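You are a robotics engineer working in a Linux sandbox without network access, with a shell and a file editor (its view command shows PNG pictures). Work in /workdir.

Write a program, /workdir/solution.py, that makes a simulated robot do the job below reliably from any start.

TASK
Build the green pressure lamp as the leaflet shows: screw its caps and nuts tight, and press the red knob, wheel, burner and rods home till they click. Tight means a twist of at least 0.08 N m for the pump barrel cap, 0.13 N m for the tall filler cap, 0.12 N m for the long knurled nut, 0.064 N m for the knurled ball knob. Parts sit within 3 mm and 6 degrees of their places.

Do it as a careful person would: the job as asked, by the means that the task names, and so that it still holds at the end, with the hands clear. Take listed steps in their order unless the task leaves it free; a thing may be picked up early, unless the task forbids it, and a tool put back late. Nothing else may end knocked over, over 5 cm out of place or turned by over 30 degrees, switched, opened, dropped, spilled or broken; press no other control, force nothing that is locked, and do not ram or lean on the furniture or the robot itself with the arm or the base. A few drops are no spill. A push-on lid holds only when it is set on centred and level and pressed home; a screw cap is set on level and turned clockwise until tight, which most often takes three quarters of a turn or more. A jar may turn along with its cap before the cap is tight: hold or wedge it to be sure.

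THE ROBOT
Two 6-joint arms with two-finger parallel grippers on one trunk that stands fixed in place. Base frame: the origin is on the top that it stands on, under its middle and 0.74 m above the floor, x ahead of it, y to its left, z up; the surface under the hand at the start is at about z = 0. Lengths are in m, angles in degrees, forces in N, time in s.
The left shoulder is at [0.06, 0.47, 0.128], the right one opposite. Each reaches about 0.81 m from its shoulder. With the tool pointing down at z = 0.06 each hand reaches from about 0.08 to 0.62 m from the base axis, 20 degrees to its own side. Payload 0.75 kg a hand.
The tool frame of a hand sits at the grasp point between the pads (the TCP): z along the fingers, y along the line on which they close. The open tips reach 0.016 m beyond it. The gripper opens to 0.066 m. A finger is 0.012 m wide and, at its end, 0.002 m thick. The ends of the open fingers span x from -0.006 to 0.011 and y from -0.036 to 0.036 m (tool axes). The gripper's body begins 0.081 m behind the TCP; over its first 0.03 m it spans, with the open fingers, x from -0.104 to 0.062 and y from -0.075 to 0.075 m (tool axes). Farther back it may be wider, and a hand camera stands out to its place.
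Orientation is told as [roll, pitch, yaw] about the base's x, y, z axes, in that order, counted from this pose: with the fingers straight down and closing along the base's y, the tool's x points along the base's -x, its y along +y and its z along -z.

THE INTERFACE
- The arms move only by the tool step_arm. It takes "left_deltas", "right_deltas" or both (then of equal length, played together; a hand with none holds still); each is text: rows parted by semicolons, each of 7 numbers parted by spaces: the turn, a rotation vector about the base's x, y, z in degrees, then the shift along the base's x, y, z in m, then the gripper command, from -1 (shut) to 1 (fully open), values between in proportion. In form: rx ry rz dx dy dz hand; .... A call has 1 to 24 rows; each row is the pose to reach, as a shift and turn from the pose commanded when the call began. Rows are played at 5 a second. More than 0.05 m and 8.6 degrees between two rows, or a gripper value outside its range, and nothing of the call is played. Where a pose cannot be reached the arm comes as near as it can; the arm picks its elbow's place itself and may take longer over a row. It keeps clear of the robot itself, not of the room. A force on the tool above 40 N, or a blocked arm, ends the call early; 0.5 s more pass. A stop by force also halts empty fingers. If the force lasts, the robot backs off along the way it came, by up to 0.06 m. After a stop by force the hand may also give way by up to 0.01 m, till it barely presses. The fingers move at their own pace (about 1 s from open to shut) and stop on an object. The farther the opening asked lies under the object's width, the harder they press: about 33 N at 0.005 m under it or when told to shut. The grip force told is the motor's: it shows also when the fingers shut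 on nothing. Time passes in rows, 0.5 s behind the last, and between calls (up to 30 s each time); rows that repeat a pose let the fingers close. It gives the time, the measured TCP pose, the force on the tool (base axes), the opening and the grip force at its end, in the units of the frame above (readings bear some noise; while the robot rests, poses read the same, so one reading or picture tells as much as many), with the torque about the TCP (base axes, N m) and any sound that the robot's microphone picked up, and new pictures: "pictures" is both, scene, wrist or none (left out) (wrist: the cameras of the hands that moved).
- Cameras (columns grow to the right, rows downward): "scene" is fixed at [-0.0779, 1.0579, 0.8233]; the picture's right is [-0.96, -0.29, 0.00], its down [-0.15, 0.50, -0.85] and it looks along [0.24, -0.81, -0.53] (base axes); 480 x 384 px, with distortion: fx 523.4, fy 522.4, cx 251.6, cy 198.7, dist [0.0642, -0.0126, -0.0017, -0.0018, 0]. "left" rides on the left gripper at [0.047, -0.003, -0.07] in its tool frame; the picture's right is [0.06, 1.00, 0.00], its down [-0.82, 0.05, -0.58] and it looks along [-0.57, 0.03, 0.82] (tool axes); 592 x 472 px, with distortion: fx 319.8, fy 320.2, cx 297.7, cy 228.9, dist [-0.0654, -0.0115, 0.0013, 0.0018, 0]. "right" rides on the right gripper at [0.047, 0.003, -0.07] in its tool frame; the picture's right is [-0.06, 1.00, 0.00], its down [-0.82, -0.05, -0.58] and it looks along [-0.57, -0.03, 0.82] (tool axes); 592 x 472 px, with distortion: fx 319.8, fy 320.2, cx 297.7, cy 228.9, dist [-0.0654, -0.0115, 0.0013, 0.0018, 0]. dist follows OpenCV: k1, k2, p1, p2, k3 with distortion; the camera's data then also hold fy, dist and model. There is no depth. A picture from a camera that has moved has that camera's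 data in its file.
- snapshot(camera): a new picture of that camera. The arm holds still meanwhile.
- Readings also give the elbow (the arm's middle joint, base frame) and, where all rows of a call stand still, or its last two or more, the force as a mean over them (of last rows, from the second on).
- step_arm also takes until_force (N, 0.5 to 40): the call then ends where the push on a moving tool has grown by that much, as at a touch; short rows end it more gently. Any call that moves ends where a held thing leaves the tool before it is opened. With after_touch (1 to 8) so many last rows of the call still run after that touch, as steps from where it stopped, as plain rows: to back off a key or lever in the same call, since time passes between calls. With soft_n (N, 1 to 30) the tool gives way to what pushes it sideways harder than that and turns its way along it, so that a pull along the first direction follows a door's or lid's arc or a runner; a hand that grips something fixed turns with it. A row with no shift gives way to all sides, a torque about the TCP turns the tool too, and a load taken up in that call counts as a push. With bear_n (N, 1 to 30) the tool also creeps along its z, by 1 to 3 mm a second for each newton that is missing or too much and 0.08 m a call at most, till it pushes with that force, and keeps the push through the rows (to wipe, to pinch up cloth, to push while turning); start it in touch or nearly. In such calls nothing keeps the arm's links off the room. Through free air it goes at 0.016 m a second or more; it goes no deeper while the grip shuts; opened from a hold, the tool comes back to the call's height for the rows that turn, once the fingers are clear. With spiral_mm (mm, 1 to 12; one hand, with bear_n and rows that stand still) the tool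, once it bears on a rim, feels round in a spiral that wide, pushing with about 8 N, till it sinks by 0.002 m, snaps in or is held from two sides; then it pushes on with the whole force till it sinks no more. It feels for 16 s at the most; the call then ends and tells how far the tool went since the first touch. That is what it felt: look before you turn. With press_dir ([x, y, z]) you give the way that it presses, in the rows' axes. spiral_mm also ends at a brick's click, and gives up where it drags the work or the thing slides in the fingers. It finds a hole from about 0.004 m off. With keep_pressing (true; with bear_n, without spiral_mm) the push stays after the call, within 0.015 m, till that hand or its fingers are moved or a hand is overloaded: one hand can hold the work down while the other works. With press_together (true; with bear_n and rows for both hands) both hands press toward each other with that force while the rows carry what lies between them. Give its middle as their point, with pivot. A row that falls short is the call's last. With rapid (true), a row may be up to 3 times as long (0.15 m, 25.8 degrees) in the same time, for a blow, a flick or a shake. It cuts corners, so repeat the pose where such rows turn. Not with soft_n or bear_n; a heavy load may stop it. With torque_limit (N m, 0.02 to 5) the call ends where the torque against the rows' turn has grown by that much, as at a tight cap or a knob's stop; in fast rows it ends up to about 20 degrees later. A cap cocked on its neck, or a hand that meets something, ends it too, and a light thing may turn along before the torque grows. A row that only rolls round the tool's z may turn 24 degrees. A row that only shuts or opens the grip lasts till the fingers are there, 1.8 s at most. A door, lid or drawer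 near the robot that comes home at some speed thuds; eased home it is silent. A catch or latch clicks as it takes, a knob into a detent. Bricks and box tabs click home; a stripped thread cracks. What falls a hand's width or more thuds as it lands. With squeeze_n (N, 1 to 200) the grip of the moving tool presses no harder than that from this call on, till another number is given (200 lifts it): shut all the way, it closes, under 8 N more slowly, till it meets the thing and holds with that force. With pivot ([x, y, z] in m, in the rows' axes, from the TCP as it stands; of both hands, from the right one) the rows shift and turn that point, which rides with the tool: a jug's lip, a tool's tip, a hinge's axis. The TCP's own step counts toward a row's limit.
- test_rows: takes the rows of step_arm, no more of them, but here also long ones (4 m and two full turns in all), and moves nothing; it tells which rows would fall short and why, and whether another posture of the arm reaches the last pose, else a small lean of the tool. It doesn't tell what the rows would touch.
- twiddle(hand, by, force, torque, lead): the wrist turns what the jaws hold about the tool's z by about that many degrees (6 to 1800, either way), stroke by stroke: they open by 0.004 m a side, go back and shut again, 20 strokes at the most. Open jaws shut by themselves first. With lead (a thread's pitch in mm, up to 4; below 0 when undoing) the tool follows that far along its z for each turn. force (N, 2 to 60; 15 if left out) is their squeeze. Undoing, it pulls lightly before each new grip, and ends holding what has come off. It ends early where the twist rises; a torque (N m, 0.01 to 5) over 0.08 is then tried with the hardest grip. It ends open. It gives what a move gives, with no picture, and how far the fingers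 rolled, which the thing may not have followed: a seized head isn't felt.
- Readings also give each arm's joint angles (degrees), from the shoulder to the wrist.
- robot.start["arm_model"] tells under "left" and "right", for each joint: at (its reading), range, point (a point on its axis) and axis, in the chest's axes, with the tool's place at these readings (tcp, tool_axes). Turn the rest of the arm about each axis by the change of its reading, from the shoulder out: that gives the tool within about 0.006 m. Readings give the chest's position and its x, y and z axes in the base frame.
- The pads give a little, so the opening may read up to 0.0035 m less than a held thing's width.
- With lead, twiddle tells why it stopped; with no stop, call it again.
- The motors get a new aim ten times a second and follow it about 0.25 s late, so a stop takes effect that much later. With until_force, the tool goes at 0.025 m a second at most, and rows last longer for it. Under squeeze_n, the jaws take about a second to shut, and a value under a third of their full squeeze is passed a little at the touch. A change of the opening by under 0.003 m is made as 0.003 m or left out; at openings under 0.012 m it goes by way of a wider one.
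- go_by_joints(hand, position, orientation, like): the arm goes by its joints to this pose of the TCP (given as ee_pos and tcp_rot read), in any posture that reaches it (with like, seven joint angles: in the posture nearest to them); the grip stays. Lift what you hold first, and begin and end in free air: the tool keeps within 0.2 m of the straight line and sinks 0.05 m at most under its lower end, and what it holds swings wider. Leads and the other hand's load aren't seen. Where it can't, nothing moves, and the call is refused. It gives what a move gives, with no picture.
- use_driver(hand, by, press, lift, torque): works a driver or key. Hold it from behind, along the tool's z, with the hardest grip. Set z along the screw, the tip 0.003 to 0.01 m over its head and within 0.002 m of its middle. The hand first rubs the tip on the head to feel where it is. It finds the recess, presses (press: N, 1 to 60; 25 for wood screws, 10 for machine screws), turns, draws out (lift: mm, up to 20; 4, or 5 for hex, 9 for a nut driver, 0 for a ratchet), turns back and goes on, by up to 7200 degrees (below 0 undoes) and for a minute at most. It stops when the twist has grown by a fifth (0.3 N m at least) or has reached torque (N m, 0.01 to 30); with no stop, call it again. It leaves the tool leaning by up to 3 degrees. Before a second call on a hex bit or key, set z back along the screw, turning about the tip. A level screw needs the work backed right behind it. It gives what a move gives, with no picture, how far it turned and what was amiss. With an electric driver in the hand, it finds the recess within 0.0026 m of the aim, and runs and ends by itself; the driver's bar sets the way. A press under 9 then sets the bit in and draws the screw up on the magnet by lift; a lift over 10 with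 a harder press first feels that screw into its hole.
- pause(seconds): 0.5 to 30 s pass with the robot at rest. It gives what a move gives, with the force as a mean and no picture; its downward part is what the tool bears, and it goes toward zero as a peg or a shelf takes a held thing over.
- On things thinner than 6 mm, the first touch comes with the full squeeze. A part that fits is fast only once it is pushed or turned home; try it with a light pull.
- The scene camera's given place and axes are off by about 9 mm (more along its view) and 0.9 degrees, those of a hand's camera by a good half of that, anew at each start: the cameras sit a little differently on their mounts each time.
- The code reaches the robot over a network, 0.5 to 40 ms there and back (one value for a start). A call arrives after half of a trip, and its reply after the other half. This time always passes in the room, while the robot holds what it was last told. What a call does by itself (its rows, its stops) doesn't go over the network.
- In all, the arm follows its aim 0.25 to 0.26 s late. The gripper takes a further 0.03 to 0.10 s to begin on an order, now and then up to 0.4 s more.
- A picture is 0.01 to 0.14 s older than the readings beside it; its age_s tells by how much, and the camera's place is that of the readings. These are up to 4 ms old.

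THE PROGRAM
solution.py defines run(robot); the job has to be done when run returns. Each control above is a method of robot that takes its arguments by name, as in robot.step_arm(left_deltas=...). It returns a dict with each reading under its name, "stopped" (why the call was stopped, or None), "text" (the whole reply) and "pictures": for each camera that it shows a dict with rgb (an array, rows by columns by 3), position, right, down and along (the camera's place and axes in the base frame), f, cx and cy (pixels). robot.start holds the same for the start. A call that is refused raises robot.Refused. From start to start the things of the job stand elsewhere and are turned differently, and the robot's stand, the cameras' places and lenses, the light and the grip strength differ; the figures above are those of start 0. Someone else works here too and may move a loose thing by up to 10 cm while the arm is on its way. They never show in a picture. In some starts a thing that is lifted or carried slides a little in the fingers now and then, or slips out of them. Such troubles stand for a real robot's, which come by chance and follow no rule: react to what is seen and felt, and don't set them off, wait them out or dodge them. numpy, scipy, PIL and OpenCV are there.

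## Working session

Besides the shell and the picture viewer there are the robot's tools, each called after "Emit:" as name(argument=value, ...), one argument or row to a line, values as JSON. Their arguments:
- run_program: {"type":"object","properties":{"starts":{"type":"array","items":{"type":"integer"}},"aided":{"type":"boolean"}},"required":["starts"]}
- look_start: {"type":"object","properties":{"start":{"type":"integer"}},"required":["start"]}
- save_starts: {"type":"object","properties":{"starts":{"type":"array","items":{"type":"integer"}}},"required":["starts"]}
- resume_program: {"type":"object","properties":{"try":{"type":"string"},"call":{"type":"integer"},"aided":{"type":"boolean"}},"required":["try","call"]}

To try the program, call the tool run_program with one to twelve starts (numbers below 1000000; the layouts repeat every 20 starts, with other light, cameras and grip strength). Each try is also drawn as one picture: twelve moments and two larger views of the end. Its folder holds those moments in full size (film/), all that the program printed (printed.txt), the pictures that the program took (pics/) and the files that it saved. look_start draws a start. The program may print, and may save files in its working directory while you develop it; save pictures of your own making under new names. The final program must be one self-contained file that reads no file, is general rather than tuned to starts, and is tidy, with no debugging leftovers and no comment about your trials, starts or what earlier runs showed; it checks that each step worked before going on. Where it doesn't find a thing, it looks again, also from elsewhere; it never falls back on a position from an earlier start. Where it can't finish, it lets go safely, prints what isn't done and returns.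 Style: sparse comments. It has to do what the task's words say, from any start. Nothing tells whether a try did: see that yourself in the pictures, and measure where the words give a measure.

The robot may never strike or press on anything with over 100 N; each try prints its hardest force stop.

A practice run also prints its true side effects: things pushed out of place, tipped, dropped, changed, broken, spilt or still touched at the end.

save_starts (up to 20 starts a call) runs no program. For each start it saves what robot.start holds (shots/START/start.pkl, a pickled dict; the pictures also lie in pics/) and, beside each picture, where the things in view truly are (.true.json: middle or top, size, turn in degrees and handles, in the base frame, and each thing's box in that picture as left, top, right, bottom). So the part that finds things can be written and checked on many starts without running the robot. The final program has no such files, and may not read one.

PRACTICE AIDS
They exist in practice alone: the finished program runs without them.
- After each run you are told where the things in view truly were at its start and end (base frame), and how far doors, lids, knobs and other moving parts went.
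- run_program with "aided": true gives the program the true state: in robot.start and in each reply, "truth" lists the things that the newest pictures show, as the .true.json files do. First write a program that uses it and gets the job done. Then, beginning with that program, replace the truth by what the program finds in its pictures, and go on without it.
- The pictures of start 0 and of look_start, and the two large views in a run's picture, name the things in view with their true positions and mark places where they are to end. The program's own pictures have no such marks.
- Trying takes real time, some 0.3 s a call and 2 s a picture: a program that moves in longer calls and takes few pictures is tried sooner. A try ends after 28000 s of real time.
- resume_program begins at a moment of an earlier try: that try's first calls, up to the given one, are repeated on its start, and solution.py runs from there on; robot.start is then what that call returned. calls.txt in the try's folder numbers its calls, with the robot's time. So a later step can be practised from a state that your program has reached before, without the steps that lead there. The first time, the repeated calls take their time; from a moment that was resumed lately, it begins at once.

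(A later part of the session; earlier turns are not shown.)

```bash
cd /workdir/dev; cat p9_grasp.py
```

```text
# ---------------------------------------------------------------- the leaflet (millimetres and degrees)

class Place:
    """A pose in the frame of a host. A part gets there from above, through gates: at each, a height on its own axis
    (the mouth) meets a point of another thing. A turn by period makes no difference (0: no turn does)."""

    def __init__(self, host, local, gates, period=0):
        self.host, self.local, self.period = host, local, period
        self.gates = [(mouth * MM, guide, np.array(point) * MM) for mouth, guide, point in gates]

    def pose(self, world, part=None):
        """The place in the board's frame, turned as nearly as may be like the part."""
        T = world.things[self.host].T @ self.local
        if part is None:
            return T
        R = T[:3, :3].T @ swing(part.T[:3, 2], T[:3, 2]) @ part.T[:3, :3]
        yaw = np.arctan2(R[1, 0], R[0, 0]) / DEG
        return T @ spot(0, 0, 0, self.period * round(yaw / self.period) if self.period else yaw)

    def heights(self, world):
        """How far above the place the part meets each gate."""
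        level = self.pose(world)[2, 3]
        return [apply(world.things[guide].T, point)[2] - mouth - level for mouth, guide, point in self.gates]

    def lift(self, world):
        return max(self.heights(world)) + 18 * MM


class Grip:
    """The fingers close on width, radius away from the part's axis, and reach down to the height low; or else they
    close on its two ends. Open, they have to pass the width span; they let go with some ease."""

    def __init__(self, width, low, radius=0.0, span=0.0, ease=6.0, endwise=False):
        self.width, self.low, self.radius, self.endwise = width * MM, low * MM, radius * MM, endwise
        self.wide, self.loose = (max(width, span) + 8) * MM, (max(width, span) + ease) * MM

    def holds(self, arm):
        return max(0.93 * self.width - 3.7 * MM, 0.8 * MM) < arm.opening < self.width + 3 * MM


class Step:
    """One part: where on the tank it is set down, and how much deeper it then goes: screwed to a twist,
    pressed with the fingers on a ledge, or by its own weight. Till then it may stand askew by lean.
    A part with both twist and ledge is screwed to a push fit, which may come loose."""

    def __init__(self, name, at, gates, grip, period=0, deeper=0.0, twist=0.0, ledge=None, lean=2):
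        self.name, self.place, self.grip = name, Place('tank', spot(*at), gates, period), grip
        self.deeper, self.twist, self.ledge, self.lean = deeper * MM, twist, ledge, lean * DEG
        self.falls = bool(deeper and not twist and not ledge)

    def offset(self, world):
        """How far the part is from its final place: sideways, upward and in angle."""
        part = world.things[self.name]
        d = gap(part.T, self.place.pose(world, part))
        return norm(d[:2]), d[2] + self.deeper, norm(d[3:])

    def makeshift(self, length):
        """The same step with another grip: a wall by its very rim, a short part by its two ends."""
        twin, grip = copy.copy(self), self.grip
        if grip.radius:
            twin.grip = Grip(grip.width / MM, length / MM - 3.3, grip.radius / MM, ease=3.8)
        elif length < 40 * MM:
            twin.grip = Grip(length / MM, length / MM / 2, endwise=True)
        return twin

    def rests(self, world):
        """Whether the part is set down in its place."""
        aside, height, angle = self.offset(world)
        highest = 4.5 * MM if self.falls else 2.5 * MM + self.deeper
        return aside < 3 * MM and -3 * MM < height < highest and angle < self.lean + 5 * DEG

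    def settle(self, world, height):
        """Keeps what is thought of the part within the play of its place, up to a height above its final one."""
        part, play = world.things[self.name], np.repeat([1.2 * MM, self.lean if height else 2 * DEG], 3)
        seat = inv(part.parent.T) @ shifted(self.place.pose(world, part), -self.deeper * Z)
        part.local, part.firm = nudge(seat, gap(part.local, seat).clip(-play, play + np.r_[height * Z, 0 * Z])), True


PUMP, FILLER, VALVE, FEED, MIDDLE = (0, -58), (0, 58), (-58, 0), (-27, 0), (0, 0)
PISTON, JET, STEM = ('plunger', (0, 0, 64.6)), ('generator', (0, 0, 82)), ('burner', (0, 0, 156.7))
SHAFT = Grip(5.9, 66, span=10.4)
STEPS = [
    Step('plunger', (*PUMP, 28.2), [(0, 'tank', (*PUMP, 76))], Grip(5.9, 52)),
    Step('pump cap', (*PUMP, 72.7), [(0, *PISTON), (11, *PISTON), (0, 'tank', (*PUMP, 76))], Grip(27, 3.5),
         deeper=4.9, twist=0.08),
    Step('knob', (*PUMP, 87.6), [(0, *PISTON)], Grip(19.6, 3.5), deeper=1.5, ledge=Grip(0, 18.5)),
    Step('strainer', (*FILLER, 67), [(0, 'tank', (*FILLER, 79.7))], Grip(20.9, 14.5)),
    Step('wheel', (*VALVE, 78), [(0, 'tank', (*VALVE, 84))], Grip(28.3, 3.5), deeper=1.8, ledge=Grip(0, 16.8)),
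    Step('filler cap', (*FILLER, 74), [(0, 'strainer', (0, 0, 20.1)), (0, 'tank', (*FILLER, 79.7))], Grip(29, 8),
         deeper=4.8, twist=0.13),
    Step('collar', (*MIDDLE, 64), [(0, 'tank', (*MIDDLE, 126)), (0, 'tank', (*MIDDLE, 92))], Grip(1.9, 32, 39.1)),
    Step('plate', (*MIDDLE, 110.2), [(0, 'tank', (*MIDDLE, 126))], Grip(2.3, 3.8, 51.8), period=360),
    Step('baffle', (*MIDDLE, 113), [(0, 'tank', (*MIDDLE, 126))], Grip(25.7, 3.8), period=360),
    Step('generator', (*FEED, 116.2), [(0, 'tank', (*FEED, 126))], Grip(5.7, 52)),
    Step('nut', (*FEED, 120), [(0, *JET), (26, *JET), (0, 'tank', (*FEED, 129))], Grip(20.6, 15),
         deeper=5.2, twist=0.12),
    Step('burner', (*MIDDLE, 115.3), [(0, 'tank', (*MIDDLE, 123.1))], Grip(5.9, 103), period=360,
         deeper=1.7, ledge=Grip(5.9, 100)),
    *[Step(f'rod {k + 1}', (*at, 114), [(0, 'plate', (*at, 12.8))], SHAFT, deeper=1.5, ledge=SHAFT, lean=8)
      for k, at in enumerate(BOSSES)],
    Step('globe', (*MIDDLE, 112.6), [(0, *STEM), (0, 'plate', (0, 0, 105)), (0, 'plate', (0, 0, 8.5))],
         Grip(2.6, 84, 47.8)),
    Step('ring', (*MIDDLE, 209), [(0, *STEM), (0, 'globe', (0, 0, 99))], Grip(2.1, 4, 51.8, ease=3.8),
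         period=90, deeper=11.7),
    Step('hood', (*MIDDLE, 205.5), [(0, *STEM), (46, *STEM)], Grip(58, 37)),
    Step('ball', (*MIDDLE, 265.6), [(0, *STEM)], Grip(25, 9), deeper=6.1, twist=0.064, ledge=Grip(25, 9)),
]
ROD_RACKS = [spot(*at, 12) for at in (*ROD_RACK, (-10, -255))]
RACKS = {'plunger': [HOMES['plunger']], 'burner': [HOMES['burner']], 'generator': [HOMES['generator']],
         **{f'rod {k + 1}': ROD_RACKS for k in range(4)}}
ANCHORS = np.array([(-70, -240, 0), (-70, 160, 0), (-180, -110, 0)]) * MM


def stations(world, part, lying):
    """Free places where a part can be put down, to be taken afresh."""
    others = [t for t in world.things.values() if t is not part]
    if part.name in RACKS and not lying:
        places = [Place('board', T, [(0, 'board', (*T[:2, 3] / MM, 26))]) for T in RACKS[part.name]]
        if part.name.startswith('rod'):
            places += [step.place for step in STEPS if step.grip is SHAFT and step.name != part.name]
        return [place for place in places if all(norm(t.T[:3, 3] - place.pose(world)[:3, 3]) > 12 * MM for t in others)]
    turns = [rot(Z * yaw * DEG) @ rot(Y * 90 * DEG) for yaw in range(0, 360, 45)] if lying else [np.eye(3)]
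    cloud = (part.cloud - part.middle) @ turns[0].T
    clutter = cKDTree(np.vstack([apply(t.T, t.cloud)[:, :2] for t in others]))
    places = []
    for anchor in ANCHORS:
        spots = anchor + square(60, 10)
        room = clutter.query(spots[:, :2])[0] - norm(cloud[:, :2], axis=1).max()
        k = np.argmax(np.minimum(room, 30 * MM) - 0.15 * norm(spots - anchor, axis=1))
        for R in turns if room[k] > 8 * MM else ():
            T = frame(spots[k] + (floor(spots[k]) - cloud[:, 2].min()) * Z - R @ part.middle, R)
            places.append(Place('board', T, [(0, 'board', T[:3, 3] / MM + 6 * Z)]))
    return places


# ---------------------------------------------------------------- choosing grasps

LEANS, TURNS = np.arange(-170, 181, 10) * DEG, np.arange(24) * 15 * DEG
TILTS, ROLLS = np.arange(0, 41, 4) * DEG, np.arange(48) * 7.5 * DEG
PAD, AXLE = np.array([2.5, 0, 9.8]) * MM, np.array([0.5, 0, 9.8]) * MM
DEPTH, TIP = 5.5 * MM, 5.1 * MM


def grasps(grip):
    """The tool's poses in the part's frame, by lean, wall and turn."""
    if grip.endwise:
        R = (spins(Z, TURNS) @ spins(X, np.array([[-90], [90]]) * DEG))[None]
        return frames(grip.low * Z - R @ PAD, R)
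    lean, wall, turn = np.meshgrid(LEANS, (-1, 1) if grip.radius else (0,), TURNS, indexing='ij')
    R = spins(Z, turn) @ spins(Y, np.pi - lean)
    height = grip.low + np.maximum(DEPTH * np.cos(lean) + TIP * np.abs(np.sin(lean)), 3 * MM)
    return frames(height[..., None] * Z + wall[..., None] * grip.radius * R[..., 1] - R @ PAD, R)


def rolls(arm, grip, part):
    """The tool's poses in a cap's frame, by tilt toward the shoulder and by turn about the tool's own axis."""
    toward = apply(inv(part.T), arm.base[:3, 3])
    R = spins(unit(np.cross(Z, toward)), TILTS[:, None]) @ spins(Z, ROLLS + np.arctan2(*toward[1::-1])) @ rot(Y * np.pi)
    return frames((grip.low + DEPTH) * Z - R @ AXLE, R)


def rate(room, T, rise, opening):
    """The cost of each tool pose, reached from rise above it; infinite where it cannot be had. Also gives the postures."""
    shape, T = T.shape[:-2], T.reshape(-1, 4, 4)
    Q = np.array([room.arm.solve(frames(T[:, :3, 3] + h * Z, T[:, :3, :3])) for h in levels(rise)])
    cost = strain(Q).max(0) + (np.arccos(-T[:, 2, 2].clip(-1, 1)) / (45 * DEG)) ** 2 + 3 * T[:, 2, 1] ** 2
    cost[(T[:, 2, 2] > -0.15) | (np.abs(T[:, 2, 1]) > 0.6) | ~(np.ptp(Q, axis=0).max(1) < 70 * DEG)] = np.inf
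    tightest = np.full(len(T), 1.0)
    for postures in Q:
        k = np.flatnonzero(np.isfinite(cost) & (tightest > 1.2 * MM))
        tightest[k] = np.minimum(tightest[k], room.margins(postures[k], opening))
    cost += np.where(tightest > 1.2 * MM, 4 * np.exp(-np.abs(tightest) / (3 * MM)), np.inf)
    cost += RANDOM.random(len(cost)) * min(room.arm.world.setbacks, 3)
    return cost.reshape(shape), Q[0].reshape(*shape, 6)


def levels(rise):
    return np.linspace(0, rise, 3 + int(rise / 0.06))


def column(arm, T, rise):
    """The postures on the way up from a tool pose."""
    return list(arm.solve(np.array([shifted(T, h * Z) for h in levels(rise)])))


def headroom(grip, part):
    """How far the hand has to rise to be clear of the part."""
    return max(0.035, apply(part.T, part.cloud)[:, 2].max() - apply(part.T, Z * grip.low)[2] + 0.018)


def reaches(arm, grip, part, G):
    """The costs and postures of the grasps G of a part where it is."""
    return rate(Room(arm, [arm.other], [part, arm.world.board]), part.T @ G, headroom(grip, part), grip.wide)


def sweeps(cost, Q):
    """For each grasp of a cap: the cost of the best clockwise stroke that begins with it, and its angle."""
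    worst, best, angle = cost, np.full(cost.shape, np.inf), np.zeros(cost.shape)
    for n, swept in enumerate(ROLLS[1:25], 1):
        smooth = np.abs(np.roll(Q, n, -2) - np.roll(Q, n - 1, -2)).max(-1) < 40 * DEG
        worst = np.maximum(worst, np.where(smooth, np.roll(cost, n, -1), np.inf))
        better = worst + np.pi / swept < best
        best, angle = np.where(better, worst + np.pi / swept, best), np.where(better, swept, angle)
    return best, angle


class Plan:
    """The one of the grasps G that serves best both to take a part and to put it at a place."""

    def __init__(self, arm, grip, part, place, G, picks):
        world = arm.world
        self.arm, self.place, self.lift, target = arm, place, place.lift(world), place.pose(world)
        T = target @ G
        T[~np.isfinite(picks).any(-1)] = np.nan
        room = Room(arm, [arm.other, part], [part.at(target)] * (part is not arm.held) + [world.board])
        puts, Q = rate(room, T, self.lift, grip.loose)
        link = np.where((np.subtract.outer(np.arange(24), np.arange(24)) * 15) % (place.period or 15), np.inf, 0)
        total = picks[..., None] + puts[..., None, :] + link
        lean, wall, first, second = np.unravel_index(total.argmin(), total.shape)
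        self.cost, self.grasp = total.min(), G[lean, wall, first]
        self.target = T[lean, wall, second] @ inv(self.grasp)
        self.text = '%s to %s %s cost %.1f = %.1f + %.1f lean %.0f turn %.0f>%.0f %s' % (arm.side, place.host, pose(place.local), self.cost, picks[lean, wall, first], puts[lean, wall, second], LEANS[lean] / DEG, first * 15, second * 15, (Q[lean, wall, second] / DEG).round())  #D


def plans(world, grip, part, places):
    """The feasible ways to get the part to one of the places, the cheapest first."""
    found = []
    for arm in world.arms if places else ():
        if part is arm.held:
            G = frames(np.zeros(3), spins(Z, TURNS))[None, None] @ inv(part.local)
            picks = np.where(TURNS, np.inf, 0)[None, None]
        elif part is not arm.other.held:
            G = grasps(grip)
            picks = reaches(arm, grip, part, G)[0]
        if part is not arm.other.held and np.isfinite(picks).any():
            found += [Plan(arm, grip, part, place, G, picks) for place in places]
    return sorted((plan for plan in found if np.isfinite(plan.cost)), key=lambda plan: plan.cost)


def choose(world, step, direct=True):
    """The plan that takes the part to its place or, where no good grasp serves for that, to a station on the way."""
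    part = world.things[step.name]
    found = plans(world, step.grip, part, [step.place] * direct)[:1]
    for lying, good in ((False, 3.5 if step.grip is SHAFT else 7), (True, 12))[:2 - (part.name == 'burner')]:
        if any(plan.cost < good for plan in found):
            break
        for plan in plans(world, step.grip, part, stations(world, part, lying)):
            if any(other.cost < max(good, np.hypot(plan.cost, 3)) for other in found):
                break
            world.things[step.name] = ghost = part.at(plan.target)
            onward = plans(world, step.grip, ghost, [step.place])
            world.things[step.name] = part
            plan.cost = norm([plan.cost, 2, onward[0].cost if onward else 50])
            found.append(plan)
    if not found:
        raise Trouble(f'no grasp serves for the {step.name}')
    say('  plan', step.name, min(found, key=lambda plan: plan.cost).text, 'total %.1f' % min(plan.cost for plan in found))  #D
    return min(found, key=lambda plan: plan.cost)


def watch(arm, part, poses, grasp, opening, postures):
    """Brings the idle arm to where it best sees the part, held at the poses, and the lamp beside it.
    It keeps clear of the other arm's postures."""
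    worker, others, stages = arm.other, [t for t in arm.world.things.values() if t is not part], []
    lamp = np.vstack([apply(t.T, t.outline) for t in arm.world.stack(arm.world.things['tank']) if t is not part])[::7]

    def view_at(eye, q):
        view = copy.copy(eye.view)
        view.T = eye.posed(q)[0] @ eye.mount
        return view

    def insight(view, ghost, hiding):
        edges = Edges(view, [ghost], [ghost, *others, *hiding], 6.0)
        J = np.c_[edges.push, np.cross(edges.P - ghost.T[:3, 3], edges.push)]
        return J.T @ J * 15 / (len(J) + 40)

    def doubt(q):
        view, fingers = view_at(arm, q), arm.bulk(q, OPEN)[:2]
        deviations = [np.diag(np.linalg.inv(known + insight(view, ghost, hand + fingers))) ** 0.5
                      for ghost, hand, known in stages]
        rays = lamp[view.within(view.project(lamp))] - view.T[:3, 3]
        seen = cast([stages[0][0], *stages[0][1], *fingers], view.T[:3, 3], unit(rays))[0] > norm(rays, axis=1)
        return (np.average(deviations, 0, weights) @ np.r_[np.array([1, 1, 0.4]) / MM, np.array([0.4, 0.4, 0]) / DEG]
                + 2 * np.exp(-seen.sum() / 25))

    for T in poses:
        ghost, q = part.at(T), worker.solve(T @ grasp)
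        hand = worker.bulk(q, opening)
        stages.append((ghost, hand, np.linalg.inv(spread(2, 4)) + 0.1 * insight(view_at(worker, q), ghost, hand[:2])))
    weights = (3, 1)[:len(poses)]
    target = np.average([apply(T, 0.7 * part.middle) for T in poses], 0, weights)
    swept = [part.at(worker.posed(q)[0] @ inv(grasp)) for q in postures if np.isfinite(q).all()]
    room, tried = Room(arm, close=swept, postures=postures), []
    for distances in ((0.14, 0.18, 0.24, 0.33), (0.4, 0.48)):
        Q, _, far, roll = sights(arm, target, np.array(distances) + part.sizes.max() / 2, (14, 26, 38, 52))
        cost = 0.1 * np.abs(roll) + 0.3 * strain(Q) + 0.1 * norm((Q - arm.q) * STRAIN, axis=1)
        order = np.argsort(cost + 3 * far + RANDOM.random(len(Q)))[:900]
        for k in np.array_split(order, len(order) // 30 + 1):
            if len(tried) < 50:
                tried += [(cost[i] + doubt(Q[i]), i) for i in k[room.margins(Q[k], OPEN) > WIDE + 8 * MM]]
        if tried:
            say('  watch', len(tried), 'best %.2f' % min(tried)[0], 'own %.2f' % cost[min(tried)[1]], 'far %.2f' % far[min(tried)[1]], 'slope %.0f' % (np.arcsin(-_[min(tried)[1], 2]) / DEG))  #D
            return travel(arm, Q[min(tried)[1]], OPEN)
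    say('  watch PARKED')  #D
    park(arm)
```

```bash
cd /workdir/dev; sed -n 1,330p pa_hands.py
```

```text
# ---------------------------------------------------------------- handling

GIVE = 1 / np.array([60, 265, 300, 15, 45, 15])


def slippage(arm, shift, turn):
    """How a held part may have slid and swung between the pads."""
    L = lever(PAD - arm.held.local[:3, 3])
    return L @ spread(shift * np.array([1, 0.1, 1]), turn * np.array([0.7, 1, 0.35])) @ L.T


def observe(arm, part, near, far, shove=0):
    """Looks at a part with both cameras; the tank may have been shoved by some millimetres."""
    world, tank = arm.world, arm.world.things['tank']
    views = [world.snap(arm.other), world.snap(arm)]
    if shove:
        world.jostle(shove)
        track(views, tank, spread(0, 0), spread([7, 7, 0], [0, 0, 6]))
    if shove > 1:
        spin(views, tank, 36)
        world.jostle(1.5)
        world.fit(views, world.stack(tank), 0.3)
    for view in views:
        view.placed = world.register(view)
    if part is arm.held:
        world.fit(views[:1], arm.fingers, 0.45, spread(0.2, 0.2))
    found = track(views, part, near, far)
    if found and part is arm.held and len(part.shapes) > 1 and spin(views, part, 12):
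        axis = np.r_[0, 0, 0, part.local[:3, 2]] * DEG
        track(views, part, near + np.outer(axis, axis), far)
    say('   observe', part.name, found, pose(part.T), 'local', pose(part.local))  #D
    return found


def check_load(arm, grip, scale=0.3, swings=()):
    """Finds how the part lies in the fingers; it may have swung by some of the angles."""
    world, part = arm.world, arm.held
    if not grip.holds(arm):
        raise Trouble(f'the {part.name} has slipped out')
    if observe(arm, part, slippage(arm, scale, 1.5 * scale), slippage(arm, 5, 10)) or not len(swings):
        return
    views, known = [arm.other.view, arm.view], [t for t in world.things.values() if t is not part]
    ghosts = [part.at(arm.T @ frame(PAD, rot(Y * angle)) @ shifted(part.local, -PAD)) for angle in swings]
    shares = [share * count / (count + 10) for share, count in (polish(g, views, known, spread(3, 5)) for g in ghosts)]
    say('   swings', np.array(shares))  #D
    if max(shares) > enough(part):
        part.local = inv(arm.T) @ ghosts[np.argmax(shares)].T
        track(views, part, slippage(arm, 1.5, 3) + spread(0.5, 1), slippage(arm, 5, 10))


def approach(arm, grip, part, grasp, seated=False):
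    """Brings the open fingers round the part."""
    travel(arm, arm.solve(shifted(part.T @ grasp, headroom(grip, part) * Z)), min(grip.wide, OPEN))
    view, far = look(arm), spread([6, 6, 0.5], np.array([2, 2, 8]) + 5 * np.abs(part.T[:3, 2]))
    if not seated and not track([view], part, spread([0.7, 0.7, 0.2], 0.7), far):
        arm.world.lose(part)
        raise Trouble(f'the {part.name} is not where it was')
    line(arm, shifted(part.T @ grasp, 15 * MM * Z))
    track([look(arm)], part, spread(0.2, 0.2), spread([1, 1, 0.3], 0.5) if seated else spread([2, 2, 0.3], 1))
    steer(arm, shifted(part.T @ grasp, 10 * MM * Z), PAD, 2, 3 * MM)
    goal = shifted(part.T @ grasp, -1.2 * MM * Z)
    if lower(arm, goal, PAD) > 3.5 * MM:
        raise Trouble(f'the fingers do not get round the {part.name}')
    if arm.force[2] < 7:
        steer(arm, goal, PAD, 2)
    say('   at grasp', pose(inv(part.T @ grasp) @ arm.T))  #D


def close(arm, grip, part, squeeze=HARD):
    arm.grip(0, squeeze_n=squeeze)
    say('   gripped', 'opening %.1f' % (arm.opening / MM), arm.force)  #D
    if grip.width and not grip.holds(arm):
        raise Trouble(f'the {part.name} is not between the fingers')


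def unthread(world, step):
    """How far the part has to rise to be clear of the lamp."""
    d = world.things[step.name].T[:3, 3] - step.place.pose(world)[:3, 3]
    return max(step.place.lift(world) - d[2], 0) * (norm(d[:2]) < 15 * MM)


def take(arm, step, part, grasp):
    """Grips the part and lifts it."""
    approach(arm, step.grip, part, grasp)
    close(arm, step.grip, part)
    local, rise = inv(arm.T) @ part.T, max(headroom(step.grip, part), unthread(arm.world, step))
    arm.held, part.firm = part, False
    part.local = shifted(local, -Y * apply(local, apply(grasp, PAD))[1])
    arm.world.put(part.name, part.local, slippage(arm, 1, 2) + spread(0.3, 0.7), arm)
    line(arm, shifted(arm.T, rise * Z), 8 * MM)


def bear(arm, force):
    """Makes the hand push down with about that force."""
    middle, play = arm.lag(arm.q)
    arm.slack = -np.sign(force * arm.J[2]) * [0, 1, 1, 0, 0, 0]
    arm.send([chain(arm.q + middle + arm.idle + arm.slack * play - force * GIVE * arm.J[2])[0]])


def relax(arm):
    bear(arm, 0)


def push(arm, most):
    """Pushes down, ever harder, until there is a click."""
    start = apply(arm.T, PAD)
    for force in range(6, most + 1, 3):
        if arm.world.clicked() or norm(arm.force) > 35 or norm((apply(arm.T, PAD) - start) * [1, 1, 0.4]) > 5.5 * MM:
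            break
        bear(arm, force)
        say('     press', force, (apply(arm.T, PAD) - start) / MM, arm.force, (angles(arm.command) - arm.q) / DEG, arm.world.sounds)  #D


def release(arm, grip, host):
    part = arm.held
    relax(arm)
    T = part.T
    arm.grip(grip.loose)
    arm.held = None
    arm.world.put(part.name, inv(host.T) @ T, spread(1, 2), host)


def bring(arm, grip, place, falls):
    """Takes the held part through its gates and down to its place."""
    world, part = arm.world, arm.held

    def over(height):
        R = place.pose(world, part)[:3, :3]
        return frame(apply(world.things[guide].T, point) + (height - mouth) * Z, R) @ inv(part.local)

    def tip():
        return apply(part.local, mouth * Z)

    for k, (mouth, guide, point) in enumerate(place.gates):
        for height in (9 * MM, 4.5 * MM):
            if above(arm, over(height), tip()) > -1.5 * MM or not k:
                if k:
                    lower(arm, over(height), tip())
                else:
                    line(arm, over(np.clip(above(arm, over(0), tip()), height, height + 3 * MM)), 8 * MM)
                steer(arm, over(height), tip(), 2, 2 * MM)
                check_load(arm, grip)
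        room, last = place.heights(world)[k], k == len(place.gates) - 1
        depth, beyond = (room, -0.5 * MM if falls else 6 * MM) if last else (3 * MM, 0)
        for attempt in range(6):
            aside = heading(2.4 * attempt) * 0.45 * MM * max(attempt - 1, 0) ** 0.7
            steer(arm, shifted(over(2 * MM), aside), tip())
            say('   gate', k, pose(part.T), 'off', (apply(arm.T, tip()) - apply(over(0), tip())) / MM)  #D
            short = lower(arm, shifted(over(-depth - beyond), aside), tip()) - beyond
            say('   down', pose(part.T), 'short %.1f' % (short / MM), arm.force)  #D
            if short < min(0.5 * depth, 3 * MM) + 3 * MM * falls:
                if depth > 8 * MM:
                    check_load(arm, grip, 1)
                if depth <= 8 * MM or above(arm, over(0), tip()) < -0.3 * depth:
                    break
            relax(arm)
            world.jostle(1)
            line(arm, shifted(arm.T, (5 * MM - above(arm, over(0), tip())) * Z), 6 * MM)
            check_load(arm, grip, 1)
            if len(world.things[guide].shapes) > 1 and spin([arm.other.view, arm.view], world.things[guide], 8):
                world.jostle(2)
                check_load(arm, grip)
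        else:
            raise Trouble(f'the {part.name} does not go on')
    world.jostle(0.7)


def move(world, step, plan):
    """Takes the part, unless it is in hand already, and puts it at the plan's place."""
    arm, grip, part, swings = plan.arm, step.grip, world.things[step.name], np.arange(-60, 61, 10) * DEG

    def post_watcher():
        gates = plan.place.heights(world)
        stages = [shifted(plan.target, h * Z) for h in (gates[-1] + 6 * MM, gates[0] * (len(gates) > 1))]
        postures = column(arm, plan.target @ plan.grasp, plan.lift) + column(arm, part.T @ plan.grasp, headroom(grip, part))
        watch(arm.other, part, stages, plan.grasp, grip.width, postures)

    post_watcher()
    if arm.held is None:
        take(arm, step, part, plan.grasp)
        check_load(arm, grip, 1, swings)
    for _ in range(3):
        slid = gap(inv(part.local), plan.grasp)
        if norm(slid[:3]) > 5 * MM or norm(slid[3:]) > 8 * DEG:
            plan = choose(world, step)
            post_watcher()
        before = part.local
        travel(arm, arm.solve(shifted(plan.target, plan.lift * Z) @ inv(part.local)))
        check_load(arm, grip, 1, swings)
        if norm(gap(inv(part.local), inv(before))[:3]) < 4 * MM:
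            break
    falls = step.falls and plan.place is step.place
    bring(arm, grip, plan.place, falls)
    if step.ledge is grip and plan.place is step.place and step.rests(world):
        push(arm, 21)
    release(arm, grip, world.things[plan.place.host])
    sunk = plan.place.pose(world)[2, 3] - part.T[2, 3]
    part.local = shifted(part.local, (sunk - step.deeper if falls else max(sunk, 0)) * Z)
    withdraw(arm)
    part.firm = observe(arm, part, spread(0.3, 0.5), spread([4, 4, 2 + 5 * falls], 4))


# ---------------------------------------------------------------- pressing and screwing

STIFF, FIRM, SPARE, PRY = 0.07, 0.1, 0.085, 0.06
PITCH = 1.15 * MM


def get_hold(world, step, turning):
    """Brings the arm that suits best round a part that rests in its place. Gives it, its grasp and its stroke."""
    part, grip, choices = world.things[step.name], step.grip if turning else step.ledge, []
    for arm in world.arms:
        G = rolls(arm, grip, part) if turning else grasps(grip)
        cost, Q = reaches(arm, grip, part, G)
        cost, angle = sweeps(cost + 130 * G[..., 2, 1] ** 2 + TILTS[:, None] / (20 * DEG), Q) if turning else (
            cost + np.abs(LEANS)[:, None, None] / (15 * DEG), np.zeros(cost.shape))
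        k = np.unravel_index(cost.argmin(), cost.shape)
        say('  hold', arm.side, 'cost %.1f lean %.0f turn %.0f angle %.0f' % (cost[k], (TILTS if turning else LEANS)[k[0]] / DEG, k[-1] * (7.5 if turning else 15), angle[k] / DEG), Q[k] / DEG)  #D
        choices.append((cost[k], arm, G[k], angle[k]))
    cost, arm, grasp, angle = min(choices, key=lambda choice: choice[0])
    if not np.isfinite(cost):
        raise Trouble(f'neither arm can get at the {part.name}')
    postures = [arm.solve(part.T @ grasp @ frame(R=rot(Z * a))) for a in np.linspace(0, angle, 7)]
    watch(arm.other, part, [part.T], grasp, grip.width, postures + column(arm, part.T @ grasp, headroom(grip, part)))
    approach(arm, grip, part, grasp, True)
    return arm, grasp, angle


def press(world, step):
    """Presses a part home."""
    part, grip = world.things[step.name], step.ledge
    arm, grasp, _ = get_hold(world, step, False)
    close(arm, grip, part)
    if step.offset(world)[2] > 2.5 * DEG and not step.twist:
        part.local = inv(part.parent.T) @ step.place.pose(world, part)
        steer(arm, part.T @ grasp, PAD, 3, 3 * MM)
    lower(arm, shifted(part.T @ grasp, -8 * MM * Z), PAD)
    push(arm, 48)
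    relax(arm)
    arm.grip(grip.loose)
    withdraw(arm)
    step.settle(world, step.deeper * (step.twist > 0 or not world.clicked()))
    observe(arm, part, spread([0.3, 0.3, 1], 1), spread(1, 2), 1.5)
    if not world.clicked():
        raise Trouble(f'the {part.name} does not click')


class Stroke:
    """One turn of a cap, made with the last joint alone."""

    def __init__(self, arm):
        self.arm, self.start, self.angle, self.hub = arm, arm.q[5], 0.0, apply(arm.T, AXLE)

    def cranks(self):
        """Whether the hand is being pushed aside, as by a cap that it holds off centre."""
        return norm((apply(self.arm.T, AXLE) - self.hub)[:2]) > 5 * MM

    def twist(self):
        """The torque that the hand turns with, beyond its joint's friction."""
        return -self.arm.moment @ self.arm.reading[:3, 2] - 0.05

    def to(self, angle, pace=8 * DEG, **options):
        """Turns clockwise to an angle from the start; returns whether the hand was let through."""
        arm = self.arm
        turns = np.linspace(0, angle - self.angle, 2 + int(abs(angle - self.angle) / pace))
        free = arm.send([arm.command @ frame(R=rot(Z * a)) for a in turns[1:]], **options)
        self.angle = angle if free else arm.q[5] - self.start
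        say('     turn', free, '%.1f %.1f' % (self.angle / DEG, (arm.q[5] - self.start) / DEG), apply(arm.T, AXLE) / MM, arm.force, 'twist %.2f lag %.2f op %.1f' % (self.twist(), (angles(arm.command) - arm.q)[5] / DEG, arm.opening / MM), truly())  #D
        return free

    def tighten(self, angle, twist, stiff, pace=4 * DEG, weight=0):
        """Turns fast while the cap runs freely. Once it is stiff, the hand bears down to keep the tank from turning
        along, and turns in small steps until the cap takes well over the twist or the fingers slide on it.
        Returns the most that it took."""
        last, most, slow, strained = 0.0, 0.0, 5 * stiff, 0
        while self.angle < angle + (5 if slow else -1) * DEG and strained < 8 and most < twist + SPARE:
            if slow and weight:
                bear(self.arm, weight)
                self.angle, weight = self.arm.q[5] - self.start, 0
            if slow:
                self.to(self.angle + 1.5 * DEG)
            elif not self.to(min(self.angle + min(16 * pace, 90 * DEG), angle), pace, torque_limit=0.11):
                slow = 6
            if self.cranks():
                break
            last, most = self.twist(), max(most, (last + self.twist()) / 2)
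            slow = max(slow - 1, 4 * (last > STIFF))
            strained += most > max(twist, FIRM)
        return most


def turn_firmly(arm, step, angle, low, stiff):
    """One stroke with the hardest grip. Gives the stroke and the twist that the part bore."""
    relax(arm)
    close(arm, step.grip, arm.world.things[step.name])
    stroke = Stroke(arm)
    borne = stroke.tighten(angle, step.twist, stiff, (4 if low else 14) * DEG, 65 * step.twist)
    relax(arm)
    return stroke, borne


def turn_gently(arm, step, angle, low):
    """One stroke with a light grip, for a leaning hand pries at the part toward the stroke's ends.
    Once the part is low, its twist is tried halfway, where the fingers are level, with the hardest grip;
    some of what is felt then is still prying."""
    part = arm.world.things[step.name]
    close(arm, step.grip, part, 6)
    stroke, borne = Stroke(arm), 0.0
    if low:
        stroke.to(angle / 2 - 5 * DEG, 5 * DEG)
        close(arm, step.grip, part)
        borne = stroke.tighten(stroke.angle + 5 * DEG, step.twist + PRY, True) - PRY
    if borne < STIFF:
        stroke.to(angle, 5 * DEG, torque_limit=0.08, squeeze_n=6)
    return stroke, borne


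def poise(arm, goal):
    """Brings the hand back to the goal if it has strayed, and else leaves it at rest."""
    for allowed in np.linspace(1.3, 3, 8) * MM:
        if norm((apply(arm.T, AXLE) - apply(goal, AXLE)) * [1, 1, 0.8]) < allowed or not creep(arm, goal, AXLE):
            break
    say('     poised', (apply(arm.T, AXLE) - apply(goal, AXLE)) / MM)  #D


def open_wide(arm, grip, Q):
    """Opens as far as leaves most room at the postures: a finger that rubs on a cap drags the tank about."""
    room, openings, Q = Room(arm), grip.loose + np.arange(4) * 4 * MM, np.clip(Q, LIMITS[0] + DEG, LIMITS[1] - DEG)
```

```bash
cd /workdir/dev; sed -n 330,380p pa_hands.py; cat pb_job.py
```

```text
    room, openings, Q = Room(arm), grip.loose + np.arange(4) * 4 * MM, np.clip(Q, LIMITS[0] + DEG, LIMITS[1] - DEG)
    arm.grip(max(openings, key=lambda opening: room.margins(Q, opening).min() + opening / 10))
    say('   widened %.1f' % (arm.opening / MM), np.array([room.margins(Q, opening).min() / MM for opening in openings]))  #D


def screw(world, step):
    """Turns the part clockwise, stroke by stroke, until it is down and bears its twist."""
    part, tank = world.things[step.name], world.things['tank']
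    arm, grasp, angle = get_hold(world, step, True)
    borne, held = 0.0, 0

    def follow(shove):
        seen = observe(arm, part, spread([0.2, 0.2, 0.6], [0.3, 0.3, 0]), spread([1, 1, 2], [1, 1, 0]), shove)
        step.settle(world, step.deeper)
        return seen

    for turns in np.arange(0, 10, angle / (2 * np.pi)):
        height, posture = step.offset(world)[1], arm.q
        if step.ledge:
            poise(arm, shifted(part.T @ grasp, 1 * MM * Z))
            stroke, borne = turn_gently(arm, step, angle, height < 0.8 * MM or turns > 6.5)
            arm.grip(step.grip.loose)
        else:
            stroke, borne = turn_firmly(arm, step, angle, height < 1.4 * MM, borne > STIFF)
            open_wide(arm, step.grip, [*np.linspace(arm.q, np.r_[arm.q[:5], stroke.start], 9), posture])
        world.fixed.add(step.name)
        held = (held + (borne > max(step.twist, FIRM))) * (borne > STIFF)
        tight = held == 3 or borne > step.twist + SPARE
        part.local = shifted(part.local, -PITCH * stroke.angle / (2 * np.pi) * Z * (step.offset(world)[1] > 0))
        seen = follow(1 if step.ledge else 1 + (borne > STIFF or stroke.cranks()))
        say('   stroke', tight, 'borne %.2f' % borne, pose(part.local), 'tank', pose(tank.T), truly())  #D
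        if tight or world.popped() or not seen:
            break
        aside = (apply(part.T @ grasp, AXLE) - apply(arm.T, AXLE)) * [1, 1, 0]
        if norm(aside) > 2.5 * MM:
            say('   astray', aside / MM)  #D
            steer(arm, shifted(arm.T, aside), AXLE, 3)
        stroke.to(0, 22 * DEG)
        if norm(aside) > 2.5 * MM:
            follow(1)
        if not step.ledge:
            # The tank creeps along with the cap; gripping a little to one side draws it back.
            back = np.cross(part.T[:3, 3] - tank.T[:3, 3], Z) * np.clip(rotvec(tank.T[:3, :3])[2] / 4, -DEG, DEG)
            steer(arm, shifted(part.T @ grasp, back - 1 * MM * Z), AXLE, 3)
    open_wide(arm, step.grip, [arm.q])
    withdraw(arm)
    observe(arm, part, spread(0.5, 0.5), spread([1, 1, 2], 1), 1.5)
    if world.popped():
        raise Trouble(f'what the {part.name} is screwed to has come loose')
    if not tight or step.offset(world)[1] > 2 * MM:
        raise Trouble(f'the {part.name} is not tight')


# ---------------------------------------------------------------- the job

TRIES = 10


def free_hand(arm, step):
    """Gets the hand out of whatever it was at. What it holds is put down at a station, or else right where it is."""
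    world, part, grip = arm.world, arm.held, step.grip
    relax(arm)
    if part is not None and grip.holds(arm):
        try:
            line(arm, shifted(arm.T, (unthread(world, step) + 1 * MM) * Z), 8 * MM)
            return move(world, step, choose(world, step, direct=False))
        except Trouble:
            if arm.held is not None and grip.holds(arm):
                lower(arm, shifted(arm.T, -arm.T[2, 3] * Z), PAD)
                release(arm, grip, world.board)
    if arm.held is not None:
        arm.held = None
        world.lose(part)
    if arm.hand < -0.99:
        arm.grip(max(arm.opening + 6 * MM, grip.loose))
    if Room(arm).margins(arm.q[None], arm.opening)[0] < 0.7 * WIDE:
        withdraw(arm)


def set_in(world, step):
    """Takes the part a stage nearer to its place; returns whether it rests there."""
    if step.name not in world.things:
        seek(world, step)
    part = world.things[step.name]
    if part.parent not in world.arms:
        if not part.firm or (part.parent is None and (part.T[2, 2] < 0.9 or part.name == 'ball')):
            inspect(world, part)
        if step.rests(world):
            return True
    try:
        plan = choose(world, step)
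    except Trouble:
        if part.parent in world.arms:
            raise
        step = step.makeshift(2 * part.middle[2])
        plan = choose(world, step)
    move(world, step, plan)
    part.firm = part.firm and (step.rests(world) or part.parent is world.board)
    return part.firm and step.rests(world)


def advance(world, step):
    """Does the next thing for this part; returns whether the part is done."""
    if step.ledge and world.clicked() and step.name in world.things:
        world.fixed.add(step.name)
        # A rod that has clicked home on its way, in another rod's socket, changes places with that one.
        foot = world.things[step.name].T[:3, 3]
        owner = min((s for s in STEPS if s.grip is step.grip), key=lambda s: norm(s.place.pose(world)[:3, 3] - foot))
        owner.place, step.place = step.place, owner.place
    if step.name not in world.fixed and not set_in(world, step):
        return False
    step.settle(world, step.deeper)
    if step.ledge and (world.popped() if step.twist else not world.clicked()):
        press(world, step)
    if step.twist:
        screw(world, step)
    step.settle(world, 0)
    return True


def build_in(world, step):
    world.sounds.clear()
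    world.setbacks = 0
    for _ in range(TRIES):
        try:
            if advance(world, step):
                return True
        except world.troubles as trouble:
            print(f'{step.name}: {trouble}')
            say('TROUBLE', trouble, '' if isinstance(trouble, Trouble) else traceback.format_exc())  #D
            world.setbacks += 1
            world.kit[step.name].firm = False
            for arm in sorted(world.arms, key=lambda arm: arm.held is None):
                with contextlib.suppress(*world.troubles):
                    free_hand(arm, step)
            if world.setbacks % 2 == 0 and not any(arm.held for arm in world.arms):
                with contextlib.suppress(*world.troubles):
                    review(world)
    return False


def run(robot):
    world, todo = World(robot), list(STEPS)
    try:
        survey(world)
        while todo and build_in(world, todo[0]):
            todo.pop(0)
    except world.troubles as trouble:
        print(trouble)
    for arm in world.arms:
        with contextlib.suppress(*world.troubles):
            park(arm)
    print('Not done: ' + ', '.join(step.name for step in todo) if todo else 'The lamp is built.')
```

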